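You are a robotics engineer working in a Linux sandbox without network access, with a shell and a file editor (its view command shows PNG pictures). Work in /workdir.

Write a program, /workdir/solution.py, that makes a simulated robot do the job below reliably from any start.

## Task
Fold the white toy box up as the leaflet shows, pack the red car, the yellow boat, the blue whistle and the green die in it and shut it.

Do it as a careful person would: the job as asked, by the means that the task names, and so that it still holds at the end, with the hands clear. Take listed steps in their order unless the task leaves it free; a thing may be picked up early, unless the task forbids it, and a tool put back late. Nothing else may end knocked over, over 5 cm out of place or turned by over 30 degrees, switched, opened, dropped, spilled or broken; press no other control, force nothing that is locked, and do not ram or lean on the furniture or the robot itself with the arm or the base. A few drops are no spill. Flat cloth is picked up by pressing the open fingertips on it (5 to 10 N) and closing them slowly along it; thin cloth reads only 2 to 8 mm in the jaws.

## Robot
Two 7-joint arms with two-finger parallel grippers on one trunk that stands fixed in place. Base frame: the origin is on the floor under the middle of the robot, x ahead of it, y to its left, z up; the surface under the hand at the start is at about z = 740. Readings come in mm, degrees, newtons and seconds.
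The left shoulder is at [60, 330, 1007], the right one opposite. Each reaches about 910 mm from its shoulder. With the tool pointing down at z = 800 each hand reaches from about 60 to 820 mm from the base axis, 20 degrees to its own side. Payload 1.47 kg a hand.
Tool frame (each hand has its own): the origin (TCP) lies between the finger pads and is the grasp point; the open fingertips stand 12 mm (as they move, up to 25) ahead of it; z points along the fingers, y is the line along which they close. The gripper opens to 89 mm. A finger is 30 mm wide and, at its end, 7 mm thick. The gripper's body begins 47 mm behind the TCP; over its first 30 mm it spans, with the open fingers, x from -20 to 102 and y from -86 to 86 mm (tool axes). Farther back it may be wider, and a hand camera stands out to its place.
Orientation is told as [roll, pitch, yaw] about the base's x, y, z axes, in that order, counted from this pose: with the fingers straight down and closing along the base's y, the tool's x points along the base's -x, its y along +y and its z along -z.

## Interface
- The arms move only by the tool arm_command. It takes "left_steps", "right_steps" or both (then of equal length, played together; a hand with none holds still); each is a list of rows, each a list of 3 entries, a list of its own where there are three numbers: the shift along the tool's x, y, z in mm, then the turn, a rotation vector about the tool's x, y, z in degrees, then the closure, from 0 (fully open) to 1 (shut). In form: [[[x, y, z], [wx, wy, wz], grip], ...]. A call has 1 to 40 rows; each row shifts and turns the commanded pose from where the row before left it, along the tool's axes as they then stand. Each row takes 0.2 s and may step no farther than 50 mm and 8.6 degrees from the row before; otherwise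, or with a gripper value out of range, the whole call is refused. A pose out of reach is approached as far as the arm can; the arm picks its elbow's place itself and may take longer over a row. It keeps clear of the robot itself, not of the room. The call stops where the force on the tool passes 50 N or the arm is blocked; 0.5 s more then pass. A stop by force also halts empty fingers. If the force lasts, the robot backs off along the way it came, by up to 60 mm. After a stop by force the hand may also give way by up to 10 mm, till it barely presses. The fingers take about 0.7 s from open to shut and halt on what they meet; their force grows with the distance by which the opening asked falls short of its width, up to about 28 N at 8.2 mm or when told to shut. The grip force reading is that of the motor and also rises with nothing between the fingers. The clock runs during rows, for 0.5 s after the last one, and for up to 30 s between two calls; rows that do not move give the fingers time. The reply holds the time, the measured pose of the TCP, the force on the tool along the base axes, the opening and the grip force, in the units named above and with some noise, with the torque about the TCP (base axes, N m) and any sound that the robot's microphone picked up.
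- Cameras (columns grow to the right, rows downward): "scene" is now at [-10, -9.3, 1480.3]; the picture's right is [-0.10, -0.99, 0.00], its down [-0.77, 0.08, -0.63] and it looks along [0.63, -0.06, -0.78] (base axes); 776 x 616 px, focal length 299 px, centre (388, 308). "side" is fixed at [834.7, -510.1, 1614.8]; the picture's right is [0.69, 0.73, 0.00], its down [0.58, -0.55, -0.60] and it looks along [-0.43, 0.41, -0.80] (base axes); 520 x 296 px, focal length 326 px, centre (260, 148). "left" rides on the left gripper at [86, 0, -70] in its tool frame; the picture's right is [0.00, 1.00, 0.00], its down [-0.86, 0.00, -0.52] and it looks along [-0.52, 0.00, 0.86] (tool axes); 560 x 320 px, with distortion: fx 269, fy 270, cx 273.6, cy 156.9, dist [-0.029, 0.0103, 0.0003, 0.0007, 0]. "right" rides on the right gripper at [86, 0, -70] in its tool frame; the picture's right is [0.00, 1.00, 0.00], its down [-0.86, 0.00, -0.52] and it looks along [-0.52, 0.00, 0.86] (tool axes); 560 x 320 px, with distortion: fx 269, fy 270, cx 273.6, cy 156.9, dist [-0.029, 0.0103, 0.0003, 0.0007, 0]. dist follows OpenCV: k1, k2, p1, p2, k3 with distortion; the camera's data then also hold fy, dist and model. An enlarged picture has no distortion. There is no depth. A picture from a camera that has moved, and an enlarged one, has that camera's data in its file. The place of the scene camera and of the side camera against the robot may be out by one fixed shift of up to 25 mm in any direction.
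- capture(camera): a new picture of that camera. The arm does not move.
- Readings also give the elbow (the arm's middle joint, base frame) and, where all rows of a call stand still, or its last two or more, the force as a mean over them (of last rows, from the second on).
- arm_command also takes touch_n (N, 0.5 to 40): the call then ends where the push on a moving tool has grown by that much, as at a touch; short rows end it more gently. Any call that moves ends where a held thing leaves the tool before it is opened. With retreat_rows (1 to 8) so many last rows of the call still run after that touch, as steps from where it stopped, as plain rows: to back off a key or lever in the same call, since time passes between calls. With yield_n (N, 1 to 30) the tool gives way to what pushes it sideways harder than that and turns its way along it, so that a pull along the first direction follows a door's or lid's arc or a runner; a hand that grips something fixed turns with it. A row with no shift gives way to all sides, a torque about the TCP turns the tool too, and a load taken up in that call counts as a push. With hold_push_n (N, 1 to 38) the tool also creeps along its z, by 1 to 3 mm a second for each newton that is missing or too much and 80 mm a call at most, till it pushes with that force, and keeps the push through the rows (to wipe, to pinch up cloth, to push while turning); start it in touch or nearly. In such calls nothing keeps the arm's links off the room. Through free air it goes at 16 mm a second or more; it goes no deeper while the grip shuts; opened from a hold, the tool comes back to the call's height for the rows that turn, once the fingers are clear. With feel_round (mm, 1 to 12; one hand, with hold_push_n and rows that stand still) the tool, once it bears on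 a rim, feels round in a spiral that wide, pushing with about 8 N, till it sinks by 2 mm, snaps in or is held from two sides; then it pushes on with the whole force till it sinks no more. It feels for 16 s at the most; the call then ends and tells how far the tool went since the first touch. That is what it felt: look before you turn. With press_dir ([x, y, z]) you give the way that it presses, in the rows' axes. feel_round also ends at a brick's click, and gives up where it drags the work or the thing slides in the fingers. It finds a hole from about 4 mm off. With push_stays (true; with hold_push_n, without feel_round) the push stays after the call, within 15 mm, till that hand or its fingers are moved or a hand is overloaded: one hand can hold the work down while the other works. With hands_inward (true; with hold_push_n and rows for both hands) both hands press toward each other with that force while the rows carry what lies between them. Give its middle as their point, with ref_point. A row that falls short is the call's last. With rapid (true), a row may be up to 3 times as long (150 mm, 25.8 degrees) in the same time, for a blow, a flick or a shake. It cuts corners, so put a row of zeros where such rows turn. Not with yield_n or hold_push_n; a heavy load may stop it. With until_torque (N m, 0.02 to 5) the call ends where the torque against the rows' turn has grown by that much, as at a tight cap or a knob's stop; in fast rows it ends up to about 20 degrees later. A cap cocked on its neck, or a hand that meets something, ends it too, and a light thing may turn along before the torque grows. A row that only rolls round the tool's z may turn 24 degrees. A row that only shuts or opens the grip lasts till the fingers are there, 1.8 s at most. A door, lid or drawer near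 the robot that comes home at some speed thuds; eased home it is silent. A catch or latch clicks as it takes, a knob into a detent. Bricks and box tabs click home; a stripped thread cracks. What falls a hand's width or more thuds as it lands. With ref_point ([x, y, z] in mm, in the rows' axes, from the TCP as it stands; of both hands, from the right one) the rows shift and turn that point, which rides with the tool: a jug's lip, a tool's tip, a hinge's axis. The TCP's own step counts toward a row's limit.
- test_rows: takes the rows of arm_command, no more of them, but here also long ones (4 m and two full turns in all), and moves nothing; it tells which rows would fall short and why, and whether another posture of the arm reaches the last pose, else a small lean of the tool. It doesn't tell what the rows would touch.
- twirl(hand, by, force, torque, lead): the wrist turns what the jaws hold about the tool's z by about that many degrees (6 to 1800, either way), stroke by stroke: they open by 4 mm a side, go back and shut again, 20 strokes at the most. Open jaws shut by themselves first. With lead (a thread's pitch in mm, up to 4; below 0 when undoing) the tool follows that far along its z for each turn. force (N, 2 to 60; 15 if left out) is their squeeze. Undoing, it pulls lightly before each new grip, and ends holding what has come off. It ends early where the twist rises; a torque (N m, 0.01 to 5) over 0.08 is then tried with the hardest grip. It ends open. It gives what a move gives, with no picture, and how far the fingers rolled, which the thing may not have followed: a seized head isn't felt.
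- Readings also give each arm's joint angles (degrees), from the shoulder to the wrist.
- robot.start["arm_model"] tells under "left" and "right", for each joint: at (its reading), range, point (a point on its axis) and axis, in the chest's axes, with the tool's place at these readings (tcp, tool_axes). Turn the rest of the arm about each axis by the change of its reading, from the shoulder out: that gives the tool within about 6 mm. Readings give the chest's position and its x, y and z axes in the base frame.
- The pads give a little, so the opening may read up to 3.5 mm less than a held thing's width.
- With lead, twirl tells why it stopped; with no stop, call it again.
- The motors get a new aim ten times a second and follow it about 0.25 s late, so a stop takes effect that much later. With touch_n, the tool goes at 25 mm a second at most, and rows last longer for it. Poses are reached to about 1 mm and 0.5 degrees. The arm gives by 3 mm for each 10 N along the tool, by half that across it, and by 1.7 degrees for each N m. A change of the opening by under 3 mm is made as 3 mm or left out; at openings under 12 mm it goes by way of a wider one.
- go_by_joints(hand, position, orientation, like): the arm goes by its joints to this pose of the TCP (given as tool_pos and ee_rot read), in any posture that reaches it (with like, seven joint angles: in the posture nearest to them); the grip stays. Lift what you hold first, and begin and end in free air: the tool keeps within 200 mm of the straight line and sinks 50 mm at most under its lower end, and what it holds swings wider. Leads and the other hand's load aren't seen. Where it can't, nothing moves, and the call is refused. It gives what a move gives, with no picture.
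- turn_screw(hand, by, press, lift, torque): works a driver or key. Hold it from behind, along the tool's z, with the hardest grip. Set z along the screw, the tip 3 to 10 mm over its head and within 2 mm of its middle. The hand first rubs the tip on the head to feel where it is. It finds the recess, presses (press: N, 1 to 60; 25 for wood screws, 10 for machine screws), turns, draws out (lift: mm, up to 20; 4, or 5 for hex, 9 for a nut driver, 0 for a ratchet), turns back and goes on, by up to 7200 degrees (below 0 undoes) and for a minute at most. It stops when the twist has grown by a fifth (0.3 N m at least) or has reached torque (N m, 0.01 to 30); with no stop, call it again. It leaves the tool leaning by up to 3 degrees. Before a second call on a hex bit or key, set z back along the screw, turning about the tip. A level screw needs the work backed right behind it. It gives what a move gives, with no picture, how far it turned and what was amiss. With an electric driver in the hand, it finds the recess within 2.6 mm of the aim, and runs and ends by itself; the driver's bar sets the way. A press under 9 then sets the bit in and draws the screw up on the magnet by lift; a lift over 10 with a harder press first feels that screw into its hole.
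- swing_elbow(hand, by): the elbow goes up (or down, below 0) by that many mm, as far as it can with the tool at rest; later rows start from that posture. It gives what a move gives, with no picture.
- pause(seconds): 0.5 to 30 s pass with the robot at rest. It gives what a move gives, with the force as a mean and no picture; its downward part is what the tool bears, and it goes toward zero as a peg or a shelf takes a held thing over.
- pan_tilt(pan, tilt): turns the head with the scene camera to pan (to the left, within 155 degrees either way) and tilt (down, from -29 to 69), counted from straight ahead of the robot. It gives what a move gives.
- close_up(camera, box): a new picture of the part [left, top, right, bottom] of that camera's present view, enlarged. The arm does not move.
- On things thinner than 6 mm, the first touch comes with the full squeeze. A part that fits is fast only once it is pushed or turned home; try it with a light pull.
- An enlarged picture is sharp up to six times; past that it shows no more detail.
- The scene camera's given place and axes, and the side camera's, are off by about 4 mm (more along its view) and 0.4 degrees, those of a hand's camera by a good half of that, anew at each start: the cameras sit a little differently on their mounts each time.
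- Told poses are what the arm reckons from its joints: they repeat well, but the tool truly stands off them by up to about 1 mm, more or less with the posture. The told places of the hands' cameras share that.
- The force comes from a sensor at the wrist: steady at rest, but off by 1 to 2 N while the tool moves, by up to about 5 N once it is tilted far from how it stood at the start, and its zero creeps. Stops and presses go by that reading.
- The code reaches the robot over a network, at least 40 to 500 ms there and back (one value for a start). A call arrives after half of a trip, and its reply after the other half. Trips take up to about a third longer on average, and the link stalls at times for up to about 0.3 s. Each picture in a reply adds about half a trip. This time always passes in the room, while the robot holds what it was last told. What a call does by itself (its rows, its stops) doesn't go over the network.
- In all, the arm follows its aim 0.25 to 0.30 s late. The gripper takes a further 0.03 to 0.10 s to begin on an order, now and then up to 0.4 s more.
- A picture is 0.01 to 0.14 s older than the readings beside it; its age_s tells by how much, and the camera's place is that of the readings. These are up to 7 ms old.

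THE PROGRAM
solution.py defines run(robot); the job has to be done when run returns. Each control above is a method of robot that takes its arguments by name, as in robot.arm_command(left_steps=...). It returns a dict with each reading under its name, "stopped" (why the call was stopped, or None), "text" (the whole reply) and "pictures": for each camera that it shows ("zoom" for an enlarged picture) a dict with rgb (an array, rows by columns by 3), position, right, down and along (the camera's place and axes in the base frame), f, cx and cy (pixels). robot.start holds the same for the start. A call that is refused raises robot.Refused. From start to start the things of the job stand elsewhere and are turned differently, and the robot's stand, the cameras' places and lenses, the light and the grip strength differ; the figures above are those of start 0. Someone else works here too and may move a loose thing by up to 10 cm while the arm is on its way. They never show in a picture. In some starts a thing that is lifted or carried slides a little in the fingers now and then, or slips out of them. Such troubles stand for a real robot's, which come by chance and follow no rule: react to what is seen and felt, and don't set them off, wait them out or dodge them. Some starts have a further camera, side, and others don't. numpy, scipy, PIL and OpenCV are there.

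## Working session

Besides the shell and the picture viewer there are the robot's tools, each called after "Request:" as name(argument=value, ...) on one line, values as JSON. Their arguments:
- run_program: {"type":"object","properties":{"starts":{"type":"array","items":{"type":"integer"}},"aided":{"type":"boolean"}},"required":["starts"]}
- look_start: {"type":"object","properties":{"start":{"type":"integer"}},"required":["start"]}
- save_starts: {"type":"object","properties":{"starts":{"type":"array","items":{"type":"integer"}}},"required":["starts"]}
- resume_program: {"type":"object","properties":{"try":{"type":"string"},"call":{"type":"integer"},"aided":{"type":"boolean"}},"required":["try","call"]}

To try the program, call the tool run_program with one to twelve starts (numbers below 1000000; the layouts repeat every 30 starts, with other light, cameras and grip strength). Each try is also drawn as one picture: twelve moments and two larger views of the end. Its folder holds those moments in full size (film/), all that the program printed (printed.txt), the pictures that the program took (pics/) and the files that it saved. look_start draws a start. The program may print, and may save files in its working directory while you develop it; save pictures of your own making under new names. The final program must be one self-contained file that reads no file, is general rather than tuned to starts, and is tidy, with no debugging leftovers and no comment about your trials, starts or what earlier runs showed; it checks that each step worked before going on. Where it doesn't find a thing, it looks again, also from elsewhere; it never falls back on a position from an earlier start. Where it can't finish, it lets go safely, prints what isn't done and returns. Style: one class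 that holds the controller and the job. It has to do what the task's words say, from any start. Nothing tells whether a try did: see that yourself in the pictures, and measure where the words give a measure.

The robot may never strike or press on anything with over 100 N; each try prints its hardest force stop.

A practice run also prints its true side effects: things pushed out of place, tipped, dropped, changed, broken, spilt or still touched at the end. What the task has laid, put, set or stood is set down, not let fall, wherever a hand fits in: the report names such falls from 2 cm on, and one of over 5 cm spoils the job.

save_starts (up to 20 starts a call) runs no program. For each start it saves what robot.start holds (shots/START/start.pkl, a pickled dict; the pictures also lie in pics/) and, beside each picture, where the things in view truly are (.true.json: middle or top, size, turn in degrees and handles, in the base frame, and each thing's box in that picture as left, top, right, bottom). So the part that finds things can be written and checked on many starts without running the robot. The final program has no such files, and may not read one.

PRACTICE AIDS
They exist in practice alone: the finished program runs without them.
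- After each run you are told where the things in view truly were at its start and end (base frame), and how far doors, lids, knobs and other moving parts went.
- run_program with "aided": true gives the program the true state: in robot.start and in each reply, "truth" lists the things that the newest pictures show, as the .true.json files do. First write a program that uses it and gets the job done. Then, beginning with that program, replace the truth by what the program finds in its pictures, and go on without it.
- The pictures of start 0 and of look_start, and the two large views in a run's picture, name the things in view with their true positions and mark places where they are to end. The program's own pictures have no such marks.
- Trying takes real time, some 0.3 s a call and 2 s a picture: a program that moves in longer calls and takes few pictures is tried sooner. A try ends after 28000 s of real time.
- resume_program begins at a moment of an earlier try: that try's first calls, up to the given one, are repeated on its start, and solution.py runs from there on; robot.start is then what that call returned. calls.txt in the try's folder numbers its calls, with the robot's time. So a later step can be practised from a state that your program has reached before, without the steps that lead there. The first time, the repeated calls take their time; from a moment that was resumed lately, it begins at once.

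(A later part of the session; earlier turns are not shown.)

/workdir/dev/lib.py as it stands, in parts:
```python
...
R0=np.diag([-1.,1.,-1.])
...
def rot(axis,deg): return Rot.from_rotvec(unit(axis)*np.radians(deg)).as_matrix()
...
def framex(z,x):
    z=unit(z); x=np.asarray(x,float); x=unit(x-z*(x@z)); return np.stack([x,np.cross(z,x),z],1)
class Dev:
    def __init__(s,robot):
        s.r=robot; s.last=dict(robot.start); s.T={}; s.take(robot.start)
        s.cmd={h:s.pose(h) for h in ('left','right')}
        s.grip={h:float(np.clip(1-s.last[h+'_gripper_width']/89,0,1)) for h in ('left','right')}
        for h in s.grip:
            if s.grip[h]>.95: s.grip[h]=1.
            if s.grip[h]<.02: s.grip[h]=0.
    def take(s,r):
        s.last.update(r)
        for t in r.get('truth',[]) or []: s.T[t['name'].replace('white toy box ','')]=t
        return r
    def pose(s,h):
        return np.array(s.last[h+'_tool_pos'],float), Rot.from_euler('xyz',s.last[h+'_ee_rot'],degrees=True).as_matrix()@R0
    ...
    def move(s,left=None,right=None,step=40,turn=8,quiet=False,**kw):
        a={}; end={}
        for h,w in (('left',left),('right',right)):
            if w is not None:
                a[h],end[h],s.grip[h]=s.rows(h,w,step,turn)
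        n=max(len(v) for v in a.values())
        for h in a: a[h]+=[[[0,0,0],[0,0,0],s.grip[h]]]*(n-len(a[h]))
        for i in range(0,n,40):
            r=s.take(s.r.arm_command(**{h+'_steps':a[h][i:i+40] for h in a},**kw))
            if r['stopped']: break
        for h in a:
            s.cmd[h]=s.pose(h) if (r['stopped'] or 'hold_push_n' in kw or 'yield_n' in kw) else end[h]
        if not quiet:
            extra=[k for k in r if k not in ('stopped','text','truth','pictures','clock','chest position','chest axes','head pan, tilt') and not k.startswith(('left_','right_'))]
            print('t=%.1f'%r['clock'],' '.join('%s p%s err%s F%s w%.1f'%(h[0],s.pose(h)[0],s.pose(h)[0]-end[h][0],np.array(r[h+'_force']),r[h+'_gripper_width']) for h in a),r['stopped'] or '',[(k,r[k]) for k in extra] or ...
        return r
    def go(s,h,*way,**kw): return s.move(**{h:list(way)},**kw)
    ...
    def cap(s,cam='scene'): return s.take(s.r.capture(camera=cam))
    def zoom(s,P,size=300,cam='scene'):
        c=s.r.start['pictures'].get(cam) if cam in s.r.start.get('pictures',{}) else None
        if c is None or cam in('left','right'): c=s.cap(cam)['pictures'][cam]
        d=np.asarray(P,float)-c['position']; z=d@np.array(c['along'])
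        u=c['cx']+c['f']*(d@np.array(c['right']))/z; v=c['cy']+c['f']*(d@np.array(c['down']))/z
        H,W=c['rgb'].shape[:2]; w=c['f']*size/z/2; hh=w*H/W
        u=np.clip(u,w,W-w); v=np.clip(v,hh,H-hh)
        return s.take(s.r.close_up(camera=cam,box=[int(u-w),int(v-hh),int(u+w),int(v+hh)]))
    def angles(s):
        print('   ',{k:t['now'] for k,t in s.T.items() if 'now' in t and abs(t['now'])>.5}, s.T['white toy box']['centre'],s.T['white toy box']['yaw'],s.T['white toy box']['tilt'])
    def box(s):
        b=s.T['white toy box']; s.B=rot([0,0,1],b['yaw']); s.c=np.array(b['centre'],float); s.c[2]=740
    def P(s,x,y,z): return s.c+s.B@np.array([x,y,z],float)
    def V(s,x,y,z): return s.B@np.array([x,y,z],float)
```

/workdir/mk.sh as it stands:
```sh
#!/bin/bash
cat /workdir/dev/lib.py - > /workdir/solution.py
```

View /workdir/dev/m.png

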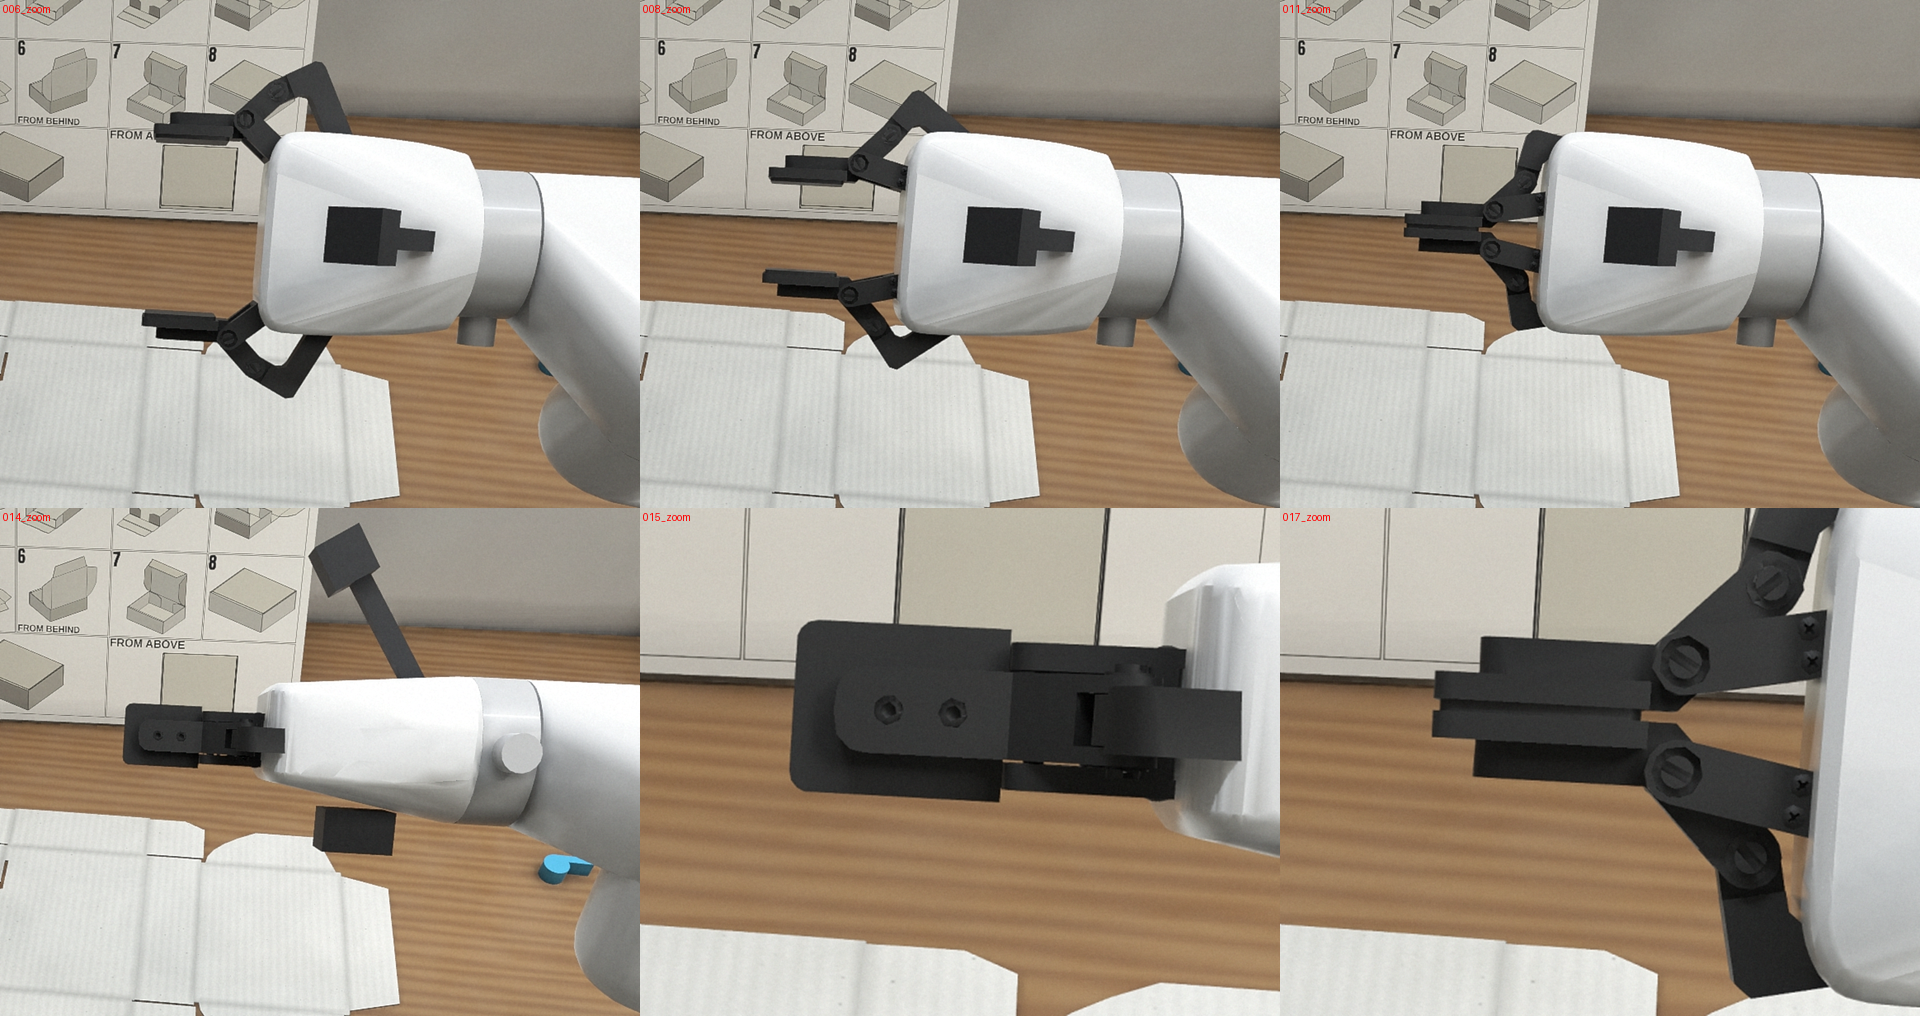

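View /workdir/runs/003_start1/film/11_24s.png

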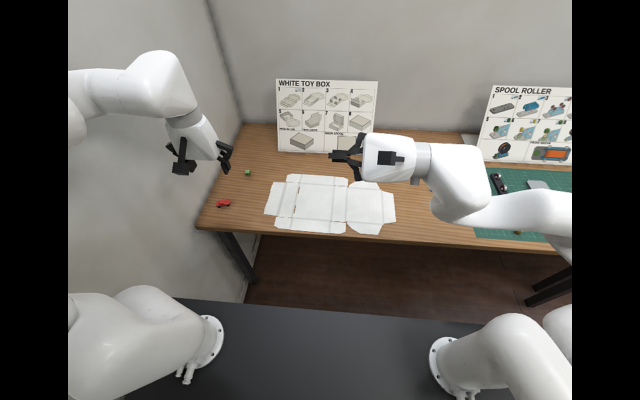

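```bash
cd /workdir; python3 - <<'EOF'
import re
s=open('dev/lib.py').read()
s=s.replace("not k.startswith(('left_','right_'))]","not k.startswith(('left_','right_')) and 'joints allow' not in k and not k.startswith('stop')]")
open('dev/lib.py','w').write(s)
EOF
./mk.sh <<'EOF'
def run(robot):
    d=Dev(robot); d.box(); P,V=d.P,d.V
    print(robot.start['arm_model'])
    Z=np.array([0,0,1.])
    RL=rot(V(1,0,0),30)@framex(-Z,V(-1,0,0))
    RR=framex(-Z,V(0,-1,0))
    print(RL,RR)
    pl=P(-30,-45,40)-25*RL[:,2]
    d.move(left=[(pl+[0,0,150],rot(Z,90)@R0,1),(pl+[0,0,100],RL),(pl,)])
    print(d.last['left_joint angles'])
    d.go('left',(pl-[0,0,25],))
    d.go('left',(pl-[0,0,45],),touch_n=3,step=3)
    d.go('left',(None,None,None,8),hold_push_n=15,push_stays=True)
    d.go('right',(P(146,30,150),RR,1),(P(146+6,30,35),))
    print(d.last['right_joint angles'])
    d.go('right',(P(146+6,30,15),),touch_n=2,step=1)
    d.go('right',(None,None,None,3))
    z=d.pose('right')[0][2]-740
    for k in range(3):
        z+=.4
        d.go('right',(P(152,30,z),None,None,3))
    d.go('right',(P(135,30,z),),touch_n=3,step=1)
    d.go('right',(None,None,None,3))
    d.zoom(P(100,0,0),300)
    p0=d.pose('right')[0]
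    for a in (5,10,20,30,45,60,75,90):
        ar=np.radians(a)
        d.go('right',(p0+V(52*(np.cos(ar)-1),0,min(52*np.sin(ar),15)),None,None,4))
        d.angles()
    d.zoom(P(100,0,0),300)
    d.zoom(P(100,0,0),400,'side')
    d.go('right',(P(170,30,z+15),))
    for k in range(3):
        d.take(robot.pause(seconds=3)); d.angles()
    d.zoom(P(100,0,0),300); d.angles()
EOF
```

```text
(no output)
```

Request:
run_program(starts=[1], aided=true)

```text
start 1: the program ran to its end; ended at 57 s after 28 calls; force stops 0; side effects: order box is still touched; picture: runs/004_start1/film.png
truly, at the start (base frame, mm): white toy box middle [557.0, 73.0, 741.0], turned 179.0 degrees; red car middle [514.0, 417.0, 749.0], turned -73.0 degrees; white toy box inside top [557.0, 72.0, 742.0], turned 179.0 degrees; yellow boat middle [820.0, -345.0, 750.0], turned -41.0 degrees; blue whistle middle [647.0, -408.0, 748.0], turned -94.0 degrees; green die middle [678.0, 366.0, 750.0], turned 95.0 degrees; white toy box inner wall middle [561.0, 227.0, 741.0], turned to -0.0 degrees (shut 90.0, open 0.0); white toy box right front ear middle [448.0, 174.0, 741.0], turned to -0.0 degrees (shut 90.0, open 0.0); white toy box wall top middle [560.0, 199.0, 741.0], turned to -0.0 degrees (shut 90.0, open 0.0); white toy box front wall middle [559.0, 171.0, 741.0], turned to -0.0 degrees (shut 90.0, open 0.0); white toy box right lid wing middle [450.0, -121.0, 741.0], turned to 0.0 degrees (shut 90.0, open 0.0); white toy box lid flap middle [550.0, -210.0, 741.0], turned to 0.0 degrees (shut 90.0, open 0.0); white toy box right side middle [445.0, 75.0, 741.0], turned to -0.0 degrees (shut 90.0, open 0.0); white toy box left front ear middle [671.0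, 169.0, 741.0], turned to -0.0 degrees (shut 90.0, open 0.0); white toy box lid middle [552.0, -120.0, 741.0], turned to 0.0 degrees (shut 90.0, open 0.0); white toy box right back ear middle [443.0, -22.0, 741.0], turned to 0.0 degrees (shut 90.0, open 0.0)
truly, at the end (base frame, mm): white toy box middle [560.0, 69.0, 741.0], turned 178.0 degrees; red car middle [514.0, 417.0, 749.0], turned -73.0 degrees; white toy box inside top [560.0, 68.0, 742.0], turned 178.0 degrees; yellow boat middle [820.0, -345.0, 750.0], turned -41.0 degrees; blue whistle middle [647.0, -408.0, 748.0], turned -94.0 degrees; green die middle [678.0, 366.0, 750.0], turned 95.0 degrees; white toy box front wall middle [563.0, 167.0, 741.0], turned to 0.0 degrees (shut 90.0, open 0.0); white toy box right side middle [448.0, 72.0, 741.0], turned to 0.0 degrees (shut 90.0, open 0.0); white toy box wall top middle [564.0, 196.0, 741.0], turned to -0.0 degrees (shut 90.0, open 0.0); white toy box left front ear middle [675.0, 165.0, 741.0], turned to 0.0 degrees (shut 90.0, open 0.0); white toy box right back ear middle [446.0, -25.0, 741.0], turned to 0.0 degrees (shut 90.0, open 0.0); white toy box left side middle [672.0, 66.0, 741.0], turned to 0.0 degrees (shut 90.0, open 0.0); white toy box inner wall middle [565.0, 223.0, 741.0], turned to -0.0 degrees (shut 90.0, open 0.0); white toy box right front ear middle [451.0, 171.0, 741.0], turned to 0.0 degrees (shut 90.0, open 0.0); white toy box back wall middle [557.0, -29.0, 741.0], turned to 0.0 degrees (shut 90.0, open 0.0); white toy box left back ear middle [669.0, -32.0, 741.0], turned to 0.0 degrees (shut 90.0, open 0.0)
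truly, parts that move: white toy box inner wall turns from 90 (shut) to 0 (open) degrees: -0 at the start, -0 to -0 on the way, -0 at the end; white toy box right front ear turns from 90 (shut) to 0 (open) degrees: -0 at the start, -0 to -0 on the way, 0 at the end; white toy box wall top turns from 90 (shut) to 0 (open) degrees: -0 at the start, -0 to -0 on the way, -0 at the end; white toy box front wall turns from 90 (shut) to 0 (open) degrees: -0 at the start, -0 to -0 on the way, 0 at the end; white toy box right lid wing turns from 90 (shut) to 0 (open) degrees: 0 at the start, 0 to 0 on the way, 0 at the end; white toy box lid flap turns from 90 (shut) to 0 (open) degrees: 0 at the start, 0 to 0 on the way, 0 at the end; white toy box right side turns from 90 (shut) to 0 (open) degrees: -0 at the start, -0 to -0 on the way, 0 at the end; white toy box left front ear turns from 90 (shut) to 0 (open) degrees: -0 at the start, -0 to -0 on the way, 0 at the end
0  
[24.2, 30.0, -13.6, 109.1, 52.0, 48.4, -26.5]
t=7.5 l p[588.5 130.1 776. ] err[ 0.5  0.1 -0.7] F[0.1 0.7 0. ] w0.0  
t=9.5 l p[588.7 130.3 764.4] err[0.7 0.3 7.7] F[0.6 1.  0.8] w0.0 stopped in row 6 (left hand): the force on the tool changed by as much as was asked; the commanded pose now lies on the row's line, as far along as the tool got 
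t=12.0 l p[591.2 127.4 763.1] err[ 2.5 -2.9 -1.3] F[-2.9  5.8 13.9] w0.0  
t=15.9 r p[404.7  45.1 775.5] err[ 0.2 -0.6  0.5] F[ 0.7 -0.2  0. ] w0.0  
[96.0, 37.6, -51.7, 116.9, 42.1, 45.8, -70.0]
t=19.7 r p[403.9  46.2 763.6] err[-0.6  0.5  8.6] F[-0.7 -0.2  0.6] w0.0 stopped in row 14 (right hand): the force on the tool changed by as much as was asked; the commanded pose now lies on the row's line, as far along as the tool got 
t=21.1 r p[404.1  46.2 763.6] err[0.2 0.  0. ] F[-0.7 -0.1  0.5] w0.0  
t=22.6 r p[404.1  46.  763.6] err[-0.4  0.3 -0.4] F[-1.9  1.2 -0.2] w0.0  
t=24.1 r p[404.1  45.9 763.7] err[-0.4  0.2 -0.7] F[-2.1  1.2 -0.3] w0.0  
t=25.6 r p[404.1  45.9 763.7] err[-0.4  0.2 -1.1] F[-2.   1.2 -0.4] w0.0  
t=27.2 r p[404.3  45.7 764. ] err[-17.2   0.3  -0.8] F[ 0.3 -0.2  0. ] w0.0 stopped in row 4 (right hand): the force on the tool changed by as much as was asked; the commanded pose now lies on the row's line, as far along as the tool got 
t=28.7 r p[404.   45.8 763.8] err[-0.3  0.1 -0.2] F[ 0.4 -0.4 -0.1] w0.0  
t=30.9 r p[404.   45.3 768.1] err[-0.2 -0.5 -0.2] F[ 0.4 -0.1 -0.4] w0.0  
    {} [560.0, 69.0, 741.0] 178.0 0
t=32.6 r p[404.5  45.6 773.3] err[-0.3 -0.2  0.5] F[ 0.4 -0.4  0. ] w0.0  
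    {} [560.0, 69.0, 741.0] 178.0 0
t=34.2 r p[407.3  44.4 778.4] err[ 0.2 -1.3 -0.4] F[ 0.4  0.  -0.3] w0.0  
    {} [560.0, 69.0, 741.0] 178.0 0
t=35.9 r p[410.8  45.4 779.2] err[-0.2 -0.3  0.4] F[ 0.2 -0.2  0. ] w0.0  
    {} [560.0, 69.0, 741.0] 178.0 0
t=37.6 r p[419.4  45.3 778.9] err[ 0.2 -0.2  0.1] F[ 0.  -0.2 -0.2] w0.0  
    {} [560.0, 69.0, 741.0] 178.0 0
t=39.2 r p[430.6  44.8 778.7] err[ 0.6 -0.5 -0.1] F[ 0.2 -0.5 -0.4] w0.0  
    {} [560.0, 69.0, 741.0] 178.0 0
t=40.9 r p[442.2  44.8 779.2] err[-0.3 -0.3  0.4] F[ 0.6 -0.1 -0.4] w0.0  
    {} [560.0, 69.0, 741.0] 178.0 0
t=42.6 r p[456.4  44.2 779.5] err[ 0.4 -0.7  0.7] F[ 0.2 -0.3 -0.2] w0.0  
    {} [560.0, 69.0, 741.0] 178.0 0
t=45.1 r p[386.7  44.7 779.9] err[ 0.2 -1.3  0.1] F[ 1.1 -0.3 -0.2] w0.0  
    {} [560.0, 69.0, 741.0] 178.0 0
    {} [560.0, 69.0, 741.0] 178.0 0
    {} [560.0, 69.0, 741.0] 178.0 0
    {} [560.0, 69.0, 741.0] 178.0 0
```

```bash
cd /workdir; cat runs/004_start1/calls.txt | head -20; python3 - <<'EOF'
s=open('dev/lib.py').read()
s=s.replace("""        b=s.T['white toy box']; s.B=rot([0,0,1],b['yaw']); s.c=np.array(b['centre'],float); s.c[2]=740
""","""        b=s.T['white toy box']; s.B=rot([0,0,1],b['yaw']); s.c=np.array(b['centre'],float); s.c[2]=740
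        L={'back wall':(0,72),'front wall':(0,-72),'left side':(-86,0),'right side':(86,0)}
        A=[(0,0)]+[L[k] for k in L if k in s.T and s.fresh.get(k)==s.fresh['white toy box']]; W=[b['centre'][:2]]+[s.T[k]['pivot'][:2] for k in L if k in s.T and s.fresh.get(k)==s.fresh['white toy box']]
        A=np.array(A,float); W=np.array(W,float)
        s.c[:2]=(W-A@s.B[:2,:2].T).mean(0)
""").replace("s.T[t['name'].replace('white toy box ','')]=t","k=t['name'].replace('white toy box ',''); s.T[k]=t; s.fresh[k]=s.last['clock']").replace("s.T={};","s.T={}; s.fresh={};")
s=s.replace("""        c=s.r.start['pictures'].get(cam) if cam in s.r.start.get('pictures',{}) else None
        if c is None or cam in('left','right'): c=s.cap(cam)['pictures'][cam]
""","""        c=s.cams.get(cam)
        if c is None or cam in('left','right'): c=s.cams[cam]=s.cap(cam)['pictures'][cam]
""").replace("s.r=robot;","s.r=robot; s.cams=dict(robot.start.get('pictures',{}));")
open('dev/lib.py','w').write(s)
EOF
./mk.sh <<'EOF'
def run(robot):
    d=Dev(robot); d.cap(); d.box(); P,V=d.P,d.V
    print(d.c)
    z=24.2
    d.go('right',(P(150,30,z+5),))
    d.go('right',(P(150,30,z),None,None,4))
    for x in (147,145,144,143):
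        d.go('right',(P(x,30,z),None,None,3))
    d.zoom(P(140,30,0),150)
    p0=P(143,30,z)
    for a in (5,10,20,30,45,60,75,90):
        ar=np.radians(a)
        d.go('right',(p0+V(52*(np.cos(ar)-1),0,min(52*np.sin(ar),15)),None,None,4))
        d.angles()
    d.zoom(P(100,0,0),300)
    d.zoom(P(100,0,0),400,'side')
    d.go('right',(P(170,30,z+15),))
    for k in range(3):
        d.take(robot.pause(seconds=3)); d.angles()
    d.zoom(P(100,0,0),300); d.angles()
EOF
```

```text
1 6.3 s arm_command
2 7.5 s arm_command
3 9.5 s arm_command
4 12.0 s arm_command
5 15.9 s arm_command
6 19.7 s arm_command
7 21.1 s arm_command
8 22.6 s arm_command
9 24.1 s arm_command
10 25.6 s arm_command
11 27.2 s arm_command
12 28.7 s arm_command
13 29.0 s close_up
14 30.9 s arm_command
15 32.6 s arm_command
16 34.2 s arm_command
17 35.9 s arm_command
18 37.6 s arm_command
19 39.2 s arm_command
20 40.9 s arm_command
```

Request:
resume_program(try="004_start1", call=5, aided=true)

```text
start 1: the program ran to its end; ended at 56 s after 25 calls; force stops 0; side effects: order box is still touched; picture: runs/005_start1/film.png
truly, at the start (base frame, mm): white toy box middle [557.0, 73.0, 741.0], turned 179.0 degrees; red car middle [514.0, 417.0, 749.0], turned -73.0 degrees; white toy box inside top [557.0, 72.0, 742.0], turned 179.0 degrees; yellow boat middle [820.0, -345.0, 750.0], turned -41.0 degrees; blue whistle middle [647.0, -408.0, 748.0], turned -94.0 degrees; green die middle [678.0, 366.0, 750.0], turned 95.0 degrees; white toy box inner wall middle [561.0, 227.0, 741.0], turned to -0.0 degrees (shut 90.0, open 0.0); white toy box right front ear middle [448.0, 174.0, 741.0], turned to -0.0 degrees (shut 90.0, open 0.0); white toy box wall top middle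 [560.0, 199.0, 741.0], turned to -0.0 degrees (shut 90.0, open 0.0); white toy box front wall middle [559.0, 171.0, 741.0], turned to -0.0 degrees (shut 90.0, open 0.0); white toy box right lid wing middle [450.0, -121.0, 741.0], turned to 0.0 degrees (shut 90.0, open 0.0); white toy box lid flap middle [550.0, -210.0, 741.0], turned to 0.0 degrees (shut 90.0, open 0.0); white toy box right side middle [445.0, 75.0, 741.0], turned to -0.0 degrees (shut 90.0, open 0.0); white toy box left front ear middle [671.0, 169.0, 741.0], turned to -0.0 degrees (shut 90.0, open 0.0); white toy box lid middle [552.0, -120.0, 741.0], turned to 0.0 degrees (shut 90.0, open 0.0); white toy box right back ear middle [443.0, -22.0, 741.0], turned to 0.0 degrees (shut 90.0, open 0.0)
truly, at the end (base frame, mm): white toy box middle [561.0, 69.0, 741.0], turned 179.0 degrees; red car middle [514.0, 417.0, 749.0], turned -73.0 degrees; white toy box inside top [561.0, 68.0, 742.0], turned 179.0 degrees; yellow boat middle [820.0, -345.0, 750.0], turned -41.0 degrees; blue whistle middle [647.0, -408.0, 748.0], turned -94.0 degrees; green die middle [678.0, 366.0, 750.0], turned 95.0 degrees; white toy box front wall middle [563.0, 167.0, 741.0], turned to 0.0 degrees (shut 90.0, open 0.0); white toy box right side middle [449.0, 72.0, 741.0], turned to 0.1 degrees (shut 90.0, open 0.0); white toy box wall top middle [564.0, 195.0, 741.0], turned to -0.0 degrees (shut 90.0, open 0.0); white toy box left front ear middle [675.0, 165.0, 741.0], turned to 0.0 degrees (shut 90.0, open 0.0); white toy box right back ear middle [446.0, -26.0, 741.0], turned to 0.0 degrees (shut 90.0, open 0.0); white toy box left side middle [673.0, 66.0, 741.0], turned to 0.0 degrees (shut 90.0, open 0.0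); white toy box inner wall middle [565.0, 223.0, 741.0], turned to -0.0 degrees (shut 90.0, open 0.0); white toy box right front ear middle [451.0, 171.0, 741.0], turned to 0.0 degrees (shut 90.0, open 0.0); white toy box back wall middle [558.0, -29.0, 741.0], turned to 0.0 degrees (shut 90.0, open 0.0); white toy box left back ear middle [670.0, -31.0, 741.0], turned to 0.0 degrees (shut 90.0, open 0.0)
truly, parts that move: white toy box inner wall turns from 90 (shut) to 0 (open) degrees: -0 at the start, -0 to -0 on the way, -0 at the end; white toy box right front ear turns from 90 (shut) to 0 (open) degrees: -0 at the start, -0 to -0 on the way, 0 at the end; white toy box wall top turns from 90 (shut) to 0 (open) degrees: -0 at the start, -0 to -0 on the way, -0 at the end; white toy box front wall turns from 90 (shut) to 0 (open) degrees: -0 at the start, -0 to -0 on the way, 0 at the end; white toy box right lid wing turns from 90 (shut) to 0 (open) degrees: 0 at the start, 0 to 0 on the way, 0 at the end; white toy box lid flap turns from 90 (shut) to 0 (open) degrees: 0 at the start, 0 to 0 on the way, 0 at the end; white toy box right side turns from 90 (shut) to 0 (open) degrees: -0 at the start, -0 to 4.8 on the way, 0.1 at the end; white toy box left front ear turns from 90 (shut) to 0 (open) degrees: -0 at the start, -0 to -0 on the way, 0 at the end
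[560.  70. 740.]
t=17.6 r p[408.8  43.6 769. ] err[-0.7  1.  -0.2] F[ 0.1 -0.2 -0.3] w0.0  
t=19.3 r p[408.6  43.4 764.7] err[-0.9  0.8  0.5] F[ 0.4 -0.3 -0.2] w0.0  
t=20.8 r p[411.4  43.8 765.1] err[-1.1  1.2  0.9] F[0.3 0.  0.1] w0.0  
t=22.2 r p[414.   43.2 764.9] err[-0.5  0.7  0.7] F[ 0.7  0.1 -0.1] w0.0  
t=23.8 r p[414.3  43.6 764.1] err[-1.2  1.1 -0.1] F[-0.9 -0.1  0.3] w0.0  
t=25.3 r p[414.8  43.3 764.1] err[-1.7  0.8 -0.1] F[-3.2 -1.5  1. ] w0.0  
t=28.1 r p[415.2  43.  768.4] err[-1.5  0.5 -0.3] F[-2.2 -0.7 -0.6] w0.0  
    {'right side': 4.8} [560.0, 69.0, 741.0] 179.0 0
t=29.8 r p[416.4  43.3 773.5] err[-0.9  0.8  0.3] F[ 0.3 -0.3 -0.5] w0.0  
    {} [561.0, 69.0, 741.0] 179.0 0
t=31.5 r p[418.9  43.4 779.3] err[-0.7  1.   0.1] F[ 0.2  0.  -0.2] w0.0  
    {} [561.0, 69.0, 741.0] 179.0 0
t=33.2 r p[422.7  43.7 779.4] err[-0.8  1.3  0.2] F[ 0.6 -0.3 -0.4] w0.0  
    {} [561.0, 69.0, 741.0] 179.0 0
t=34.9 r p[431.   43.3 778.8] err[-0.7  1.1 -0.4] F[ 0.6 -0.5  0.3] w0.0  
    {} [561.0, 69.0, 741.0] 179.0 0
t=36.6 r p[441.8  43.2 779.1] err[-0.7  1.2 -0.1] F[ 0.3 -0.4 -0.2] w0.0  
    {} [561.0, 69.0, 741.0] 179.0 0
t=38.4 r p[453.8  42.9 779. ] err[-1.2  1.1 -0.2] F[ 0.1 -0.1 -0.2] w0.0  
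    {} [561.0, 69.0, 741.0] 179.0 0
t=40.1 r p[467.6  42.6 778.8] err[-0.9  1.  -0.4] F[ 0.6 -0.1  0. ] w0.0  
    {} [561.0, 69.0, 741.0] 179.0 0
t=43.2 r p[389.   43.  779.2] err[-0.5  0.   0. ] F[0.1 0.1 0. ] w0.0  
    {} [561.0, 69.0, 741.0] 179.0 0
    {} [561.0, 69.0, 741.0] 179.0 0
    {} [561.0, 69.0, 741.0] 179.0 0
    {} [561.0, 69.0, 741.0] 179.0 0
```

```bash
cd /workdir; ./mk.sh <<'EOF'
def run(robot):
    d=Dev(robot); d.cap(); d.box(); P,V=d.P,d.V
    z=24.2
    d.go('right',(P(150,30,z+5),),(P(150,30,z),None,None,4),(P(142.5,30,z),None,None,5))
    p0=P(142.5,30,z)
    for a in (5,10,15,20,30,45,55):
        ar=np.radians(a)
        d.go('right',(p0+V(52*(np.cos(ar)-1)-a/15,0,52*np.sin(ar)-max(0,a-20)*.3),None,None,4))
        d.angles()
    d.zoom(P(100,0,0),300)
    for x in (93,85,78,70):
        d.go('right',(P(x+6,30,z+32),None,None,5)); d.angles()
        d.zoom(P(100,0,0),300)
        d.go('right',(P(160,30,z+32),None,None,5)); d.angles()
        d.take(robot.pause(seconds=5)); d.angles()
    d.zoom(P(100,0,0),300); d.angles()
EOF
```

```text
(no output)
```

Request:
resume_program(try="004_start1", call=5, aided=true)

```text
start 1: the program ran to its end; ended at 74 s after 28 calls; force stops 0; side effects: order box is still touched; picture: runs/006_start1/film.png
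truly, at the start (base frame, mm): white toy box middle [557.0, 73.0, 741.0], turned 179.0 degrees; red car middle [514.0, 417.0, 749.0], turned -73.0 degrees; white toy box inside top [557.0, 72.0, 742.0], turned 179.0 degrees; yellow boat middle [820.0, -345.0, 750.0], turned -41.0 degrees; blue whistle middle [647.0, -408.0, 748.0], turned -94.0 degrees; green die middle [678.0, 366.0, 750.0], turned 95.0 degrees; white toy box inner wall middle [561.0, 227.0, 741.0], turned to -0.0 degrees (shut 90.0, open 0.0); white toy box right front ear middle [448.0, 174.0, 741.0], turned to -0.0 degrees (shut 90.0, open 0.0); white toy box wall top middle [560.0, 199.0, 741.0], turned to -0.0 degrees (shut 90.0, open 0.0); white toy box front wall middle [559.0, 171.0, 741.0], turned to -0.0 degrees (shut 90.0, open 0.0); white toy box right lid wing middle [450.0, -121.0, 741.0], turned to 0.0 degrees (shut 90.0, open 0.0); white toy box lid flap middle [550.0, -210.0, 741.0], turned to 0.0 degrees (shut 90.0, open 0.0); white toy box right side middle [445.0, 75.0, 741.0], turned to -0.0 degrees (shut 90.0, open 0.0); white toy box left front ear middle [671.0, 169.0, 741.0], turned to -0.0 degrees (shut 90.0, open 0.0); white toy box lid middle [552.0, -120.0, 741.0], turned to 0.0 degrees (shut 90.0, open 0.0); white toy box right back ear middle [443.0, -22.0, 741.0], turned to 0.0 degrees (shut 90.0, open 0.0)
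truly, at the end (base frame, mm): white toy box middle [561.0, 68.0, 741.0], turned 179.0 degrees; red car middle [514.0, 417.0, 749.0], turned -73.0 degrees; white toy box inside top [561.0, 67.0, 742.0], turned 179.0 degrees; yellow boat middle [820.0, -345.0, 750.0], turned -41.0 degrees; blue whistle middle [647.0, -408.0, 748.0], turned -94.0 degrees; green die middle [678.0, 366.0, 750.0], turned 95.0 degrees; white toy box front wall middle [563.0, 167.0, 741.0], turned to 0.0 degrees (shut 90.0, open 0.0); white toy box wall top middle [564.0, 195.0, 741.0], turned to -0.0 degrees (shut 90.0, open 0.0); white toy box right side middle [449.0, 71.0, 741.0], turned to 0.0 degrees (shut 90.0, open 0.0); white toy box left front ear middle [675.0, 164.0, 741.0], turned to 0.0 degrees (shut 90.0, open 0.0); white toy box right back ear middle [447.0, -26.0, 741.0], turned to 0.0 degrees (shut 90.0, open 0.0); white toy box left side middle [673.0, 65.0, 741.0], turned to 0.0 degrees (shut 90.0, open 0.0); white toy box inner wall middle [565.0, 223.0, 741.0], turned to -0.0 degrees (shut 90.0, open 0.0); white toy box right front ear middle [452.0, 170.0, 741.0], turned to 0.0 degrees (shut 90.0, open 0.0); white toy box back wall middle [558.0, -30.0, 741.0], turned to 0.0 degrees (shut 90.0, open 0.0); white toy box left back ear middle [670.0, -32.0, 741.0], turned to 0.0 degrees (shut 90.0, open 0.0)
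truly, parts that move: white toy box inner wall turns from 90 (shut) to 0 (open) degrees: -0 at the start, -0 to -0 on the way, -0 at the end; white toy box right front ear turns from 90 (shut) to 0 (open) degrees: -0 at the start, -0 to -0 on the way, 0 at the end; white toy box wall top turns from 90 (shut) to 0 (open) degrees: -0 at the start, -0 to -0 on the way, -0 at the end; white toy box front wall turns from 90 (shut) to 0 (open) degrees: -0 at the start, -0 to -0 on the way, 0 at the end; white toy box right lid wing turns from 90 (shut) to 0 (open) degrees: 0 at the start, 0 to 0 on the way, 0 at the end; white toy box lid flap turns from 90 (shut) to 0 (open) degrees: 0 at the start, 0 to 0 on the way, 0 at the end; white toy box right side turns from 90 (shut) to 0 (open) degrees: -0 at the start, -0 to 8.5 on the way, 0 at the end; white toy box left front ear turns from 90 (shut) to 0 (open) degrees: -0 at the start, -0 to -0 on the way, 0 at the end
t=19.4 r p[414.7  43.3 764.6] err[-2.3  0.8  0.4] F[-3.1 -1.3  1.3] w0.0  
t=21.1 r p[415.4  42.9 768. ] err[-2.1  0.4 -0.7] F[-2.3 -0.8 -0.5] w0.0  
    {'right side': 4.0} [560.0, 69.0, 741.0] 179.0 0
t=22.8 r p[416.1  42.9 772.3] err[-2.4  0.4 -0.9] F[-2.2 -1.7 -1.2] w0.0  
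    {'right side': 8.5} [560.0, 69.0, 741.0] 179.0 0
t=24.6 r p[418.9  42.7 777.2] err[-0.9  0.3 -0.5] F[ 0.2 -0.1 -0.4] w0.0  
    {} [561.0, 69.0, 741.0] 179.0 0
t=26.3 r p[420.6  42.8 782.2] err[-0.9  0.4  0.2] F[ 0.5  0.  -0.4] w0.0  
    {} [561.0, 69.0, 741.0] 179.0 0
t=28.0 r p[424.7  43.  787.1] err[-1.3  0.7 -0.1] F[ 0.   0.  -0.2] w0.0  
    {} [561.0, 69.0, 741.0] 179.0 0
t=29.7 r p[434.6  42.6 793.8] err[-0.6  0.4  0.3] F[ 0.2 -0.3 -0.5] w0.0  
    {} [561.0, 69.0, 741.0] 179.0 0
t=31.4 r p[442.1  42.9 795.9] err[-0.7  0.9 -0.4] F[ 0.5 -0.1 -0.1] w0.0  
    {} [561.0, 69.0, 741.0] 179.0 0
t=34.5 r p[459.4  42.3 796.9] err[-1.1  0.6  0.7] F[ 0.1  0.  -0.3] w0.0  
    {} [561.0, 69.0, 741.0] 179.0 0
t=37.1 r p[398.1  43.2 796.3] err[-1.4  0.4  0.1] F[ 0.6 -0.4  0. ] w0.0  
    {} [561.0, 69.0, 741.0] 179.0 0
    {} [561.0, 69.0, 741.0] 179.0 0
t=44.9 r p[467.   42.7 795.9] err[-1.5  1.1 -0.3] F[ 0.4 -0.3 -0.2] w0.0  
    {} [561.0, 69.0, 741.0] 179.0 0
t=47.4 r p[398.4  42.5 796.5] err[-1.1 -0.3  0.3] F[ 0.4 -0.2  0. ] w0.0  
    {} [561.0, 69.0, 741.0] 179.0 0
    {} [561.0, 69.0, 741.0] 179.0 0
t=55.2 r p[474.7  42.5 797.2] err[-0.8  1.   1. ] F[ 0.1  0.  -0.5] w0.0  
    {} [561.0, 69.0, 741.0] 179.0 0
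t=57.6 r p[398.1  43.2 796.3] err[-1.4  0.4  0.1] F[ 0.  -0.1 -0.2] w0.0  
    {} [561.0, 69.0, 741.0] 179.0 0
    {} [561.0, 68.0, 741.0] 179.0 0
t=65.4 r p[482.1  42.1 796.4] err[-1.4  0.8  0.2] F[ 0.3 -0.2 -0.1] w0.0  
    {} [561.0, 68.0, 741.0] 179.0 0
t=67.8 r p[398.5  43.5 796.4] err[-1.   0.7  0.2] F[ 0.5 -0.3  0. ] w0.0  
    {} [561.0, 68.0, 741.0] 179.0 0
    {} [561.0, 68.0, 741.0] 179.0 0
    {} [561.0, 68.0, 741.0] 179.0 0
```

```bash
cd /workdir; ./mk.sh <<'EOF'
def run(robot):
    d=Dev(robot); d.box(); P,V=d.P,d.V
    Z=np.array([0,0,1.])
    RL=rot(V(1,0,0),30)@framex(-Z,V(0,-1,0))
    pl=P(0,-100,2)-12*RL[:,2]
    RL=rot(V(1,0,0),25)@framex(-Z,V(0,1,0))
    RL=rot(V(1,0,0),25)@framex(-Z,V(0,-1,0))
    # left: open, closing line along box x, camera to the left
    RL0=framex(-Z,V(0,1,0))
    d.move(left=[(P(0,-100,200),RL0,0)])
    print(d.last['left_joint angles'])
    RL=framex(-Z,V(0,1,0))
    RL=rot(V(1,0,0),20)@RL
    d.go('left',(P(0,-100,60),RL),(P(0,-100,22),RL))
    d.go('left',(P(0,-100,5),),touch_n=20,step=1.5)
    d.go('left',(None,None,None,3))
    RR=rot(V(0,1,0),8)@framex(-Z,V(0,1,0))
    # outer pad edge in tool frame
    sgn=np.sign(RR[:,1]@V(1,0,0)); tip=np.array([0,sgn*44.5,11.])
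    def at(x,z,R=RR,y=20): return P(x,y,z)-R@tip
    d.go('right',(at(146,150),RR,0),(at(146,10),))
    print(d.last['right_joint angles'])
    d.go('right',(at(146,-5),),touch_n=4,step=1)
    d.go('right',(None,None,None,3))
    print('tip',d.pose('right')[0]+RR@tip)
    d.zoom(P(100,0,30),400); d.angles()
    d.zoom(P(100,0,30),400,'side')
EOF
```

```text
(no output)
```

Request:
run_program(starts=[1], aided=true)

```text
start 1: the program ran to its end; ended at 22 s after 9 calls; force stops 0; side effects: order box front is still touched; picture: runs/007_start1/film.png
truly, at the start (base frame, mm): white toy box middle [557.0, 73.0, 741.0], turned 179.0 degrees; red car middle [514.0, 417.0, 749.0], turned -73.0 degrees; white toy box inside top [557.0, 72.0, 742.0], turned 179.0 degrees; yellow boat middle [820.0, -345.0, 750.0], turned -41.0 degrees; blue whistle middle [647.0, -408.0, 748.0], turned -94.0 degrees; green die middle [678.0, 366.0, 750.0], turned 95.0 degrees; white toy box inner wall middle [561.0, 227.0, 741.0], turned to -0.0 degrees (shut 90.0, open 0.0); white toy box right front ear middle [448.0, 174.0, 741.0], turned to -0.0 degrees (shut 90.0, open 0.0); white toy box wall top middle [560.0, 199.0, 741.0], turned to -0.0 degrees (shut 90.0, open 0.0); white toy box front wall middle [559.0, 171.0, 741.0], turned to -0.0 degrees (shut 90.0, open 0.0); white toy box right lid wing middle [450.0, -121.0, 741.0], turned to 0.0 degrees (shut 90.0, open 0.0); white toy box lid flap middle [550.0, -210.0, 741.0], turned to 0.0 degrees (shut 90.0, open 0.0); white toy box right side middle [445.0, 75.0, 741.0], turned to -0.0 degrees (shut 90.0, open 0.0); white toy box left front ear middle [671.0, 169.0, 741.0], turned to -0.0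 degrees (shut 90.0, open 0.0); white toy box lid middle [552.0, -120.0, 741.0], turned to 0.0 degrees (shut 90.0, open 0.0); white toy box right back ear middle [443.0, -22.0, 741.0], turned to 0.0 degrees (shut 90.0, open 0.0)
truly, at the end (base frame, mm): white toy box middle [556.0, 73.0, 741.0], turned 179.0 degrees; red car middle [514.0, 417.0, 749.0], turned -73.0 degrees; white toy box inside top [556.0, 72.0, 742.0], turned 179.0 degrees; yellow boat middle [820.0, -345.0, 750.0], turned -41.0 degrees; blue whistle middle [647.0, -408.0, 748.0], turned -94.0 degrees; green die middle [678.0, 366.0, 750.0], turned 95.0 degrees; white toy box front wall middle [559.0, 171.0, 741.0], turned to -0.0 degrees (shut 90.0, open 0.0); white toy box wall top middle [559.0, 199.0, 741.0], turned to 0.7 degrees (shut 90.0, open 0.0); white toy box inner wall middle [560.0, 227.0, 741.0], turned to -0.0 degrees (shut 90.0, open 0.0); white toy box left front ear middle [670.0, 169.0, 741.0], turned to 0.0 degrees (shut 90.0, open 0.0); white toy box right front ear middle [447.0, 174.0, 741.0], turned to 0.0 degrees (shut 90.0, open 0.0); white toy box left side middle [668.0, 70.0, 741.0], turned to 0.0 degrees (shut 90.0, open 0.0); white toy box right side middle [444.0, 75.0, 741.0], turned to 0.0 degrees (shut 90.0, open 0.0); white toy box right back ear middle [442.0, -22.0, 741.0], turned to -0.0 degrees (shut 90.0, open 0.0); white toy box back wall middle [554.0, -25.0, 741.0], turned to -0.0 degrees (shut 90.0, open 0.0); white toy box right lid wing middle [449.0, -121.0, 741.0], turned to -0.0 degrees (shut 90.0, open 0.0)
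truly, parts that move: white toy box inner wall turns from 90 (shut) to 0 (open) degrees: -0 at the start, -0 to -0 on the way, -0 at the end; white toy box right front ear turns from 90 (shut) to 0 (open) degrees: -0 at the start, -0 to -0 on the way, 0 at the end; white toy box wall top turns from 90 (shut) to 0 (open) degrees: -0 at the start, -0 to 0.7 on the way, 0.7 at the end; white toy box front wall turns from 90 (shut) to 0 (open) degrees: -0 at the start, -0 to -0 on the way, -0 at the end; white toy box right lid wing turns from 90 (shut) to 0 (open) degrees: 0 at the start, 0 to 0 on the way, -0 at the end; white toy box lid flap turns from 90 (shut) to 0 (open) degrees: 0 at the start, 0 to 0 on the way, 0 at the end; white toy box right side turns from 90 (shut) to 0 (open) degrees: -0 at the start, -0 to -0 on the way, 0 at the end; white toy box left front ear turns from 90 (shut) to 0 (open) degrees: -0 at the start, -0 to -0 on the way, 0 at the end
t=3.2 l p[559.5 173.  941.2] err[ 0.5 -0.2  1.2] F[-0.2  0.   0.1] w88.7  
[28.3, 11.8, -11.6, 106.9, 2.5, 61.7, -75.2]
t=5.3 l p[559.2 174.  762.2] err[0.2 0.8 0.2] F[0.1 0.6 0.2] w88.7  
t=8.7 l p[560.  173.7 757.7] err[ 1.   0.5 12.7] F[-0.3  0.9  2.4] w89.2 stopped in row 12 (left hand): the force on the tool changed by as much as was asked; the commanded pose now lies on the row's line, as far along as the tool got 
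t=10.2 l p[559.3 173.9 757.7] err[-0.7  0.2  0. ] F[1.2 0.6 2.6] w88.7  
t=14.3 r p[453.7  41.9 915.1] err[  0.3 -13.1 148. ] F[ 0.3 -0.7  0.3] w88.7  [('right hand out of reach, approached as far as the arm can', 'row 12 (row 12: joint 7 at its end (1 is at the shoulder); short by 14.0 mm and 4.0 degrees)')]
[165.7, -87.5, -69.5, 104.6, -90.3, 109.8, -175.5]
t=18.9 r p[453.5  43.2 898.9] err[  0.1 -11.8 146.8] F[ 0.5 -0.7  0.1] w88.7  
t=20.4 r p[453.7  43.1 899.1] err[  0.3 -11.9 147. ] F[ 0.7 -0.7  0.1] w88.7  
tip [411.2  43.8 882. ]
    {'wall top': 0.7} [556.0, 73.0, 741.0] 179.0 0
```

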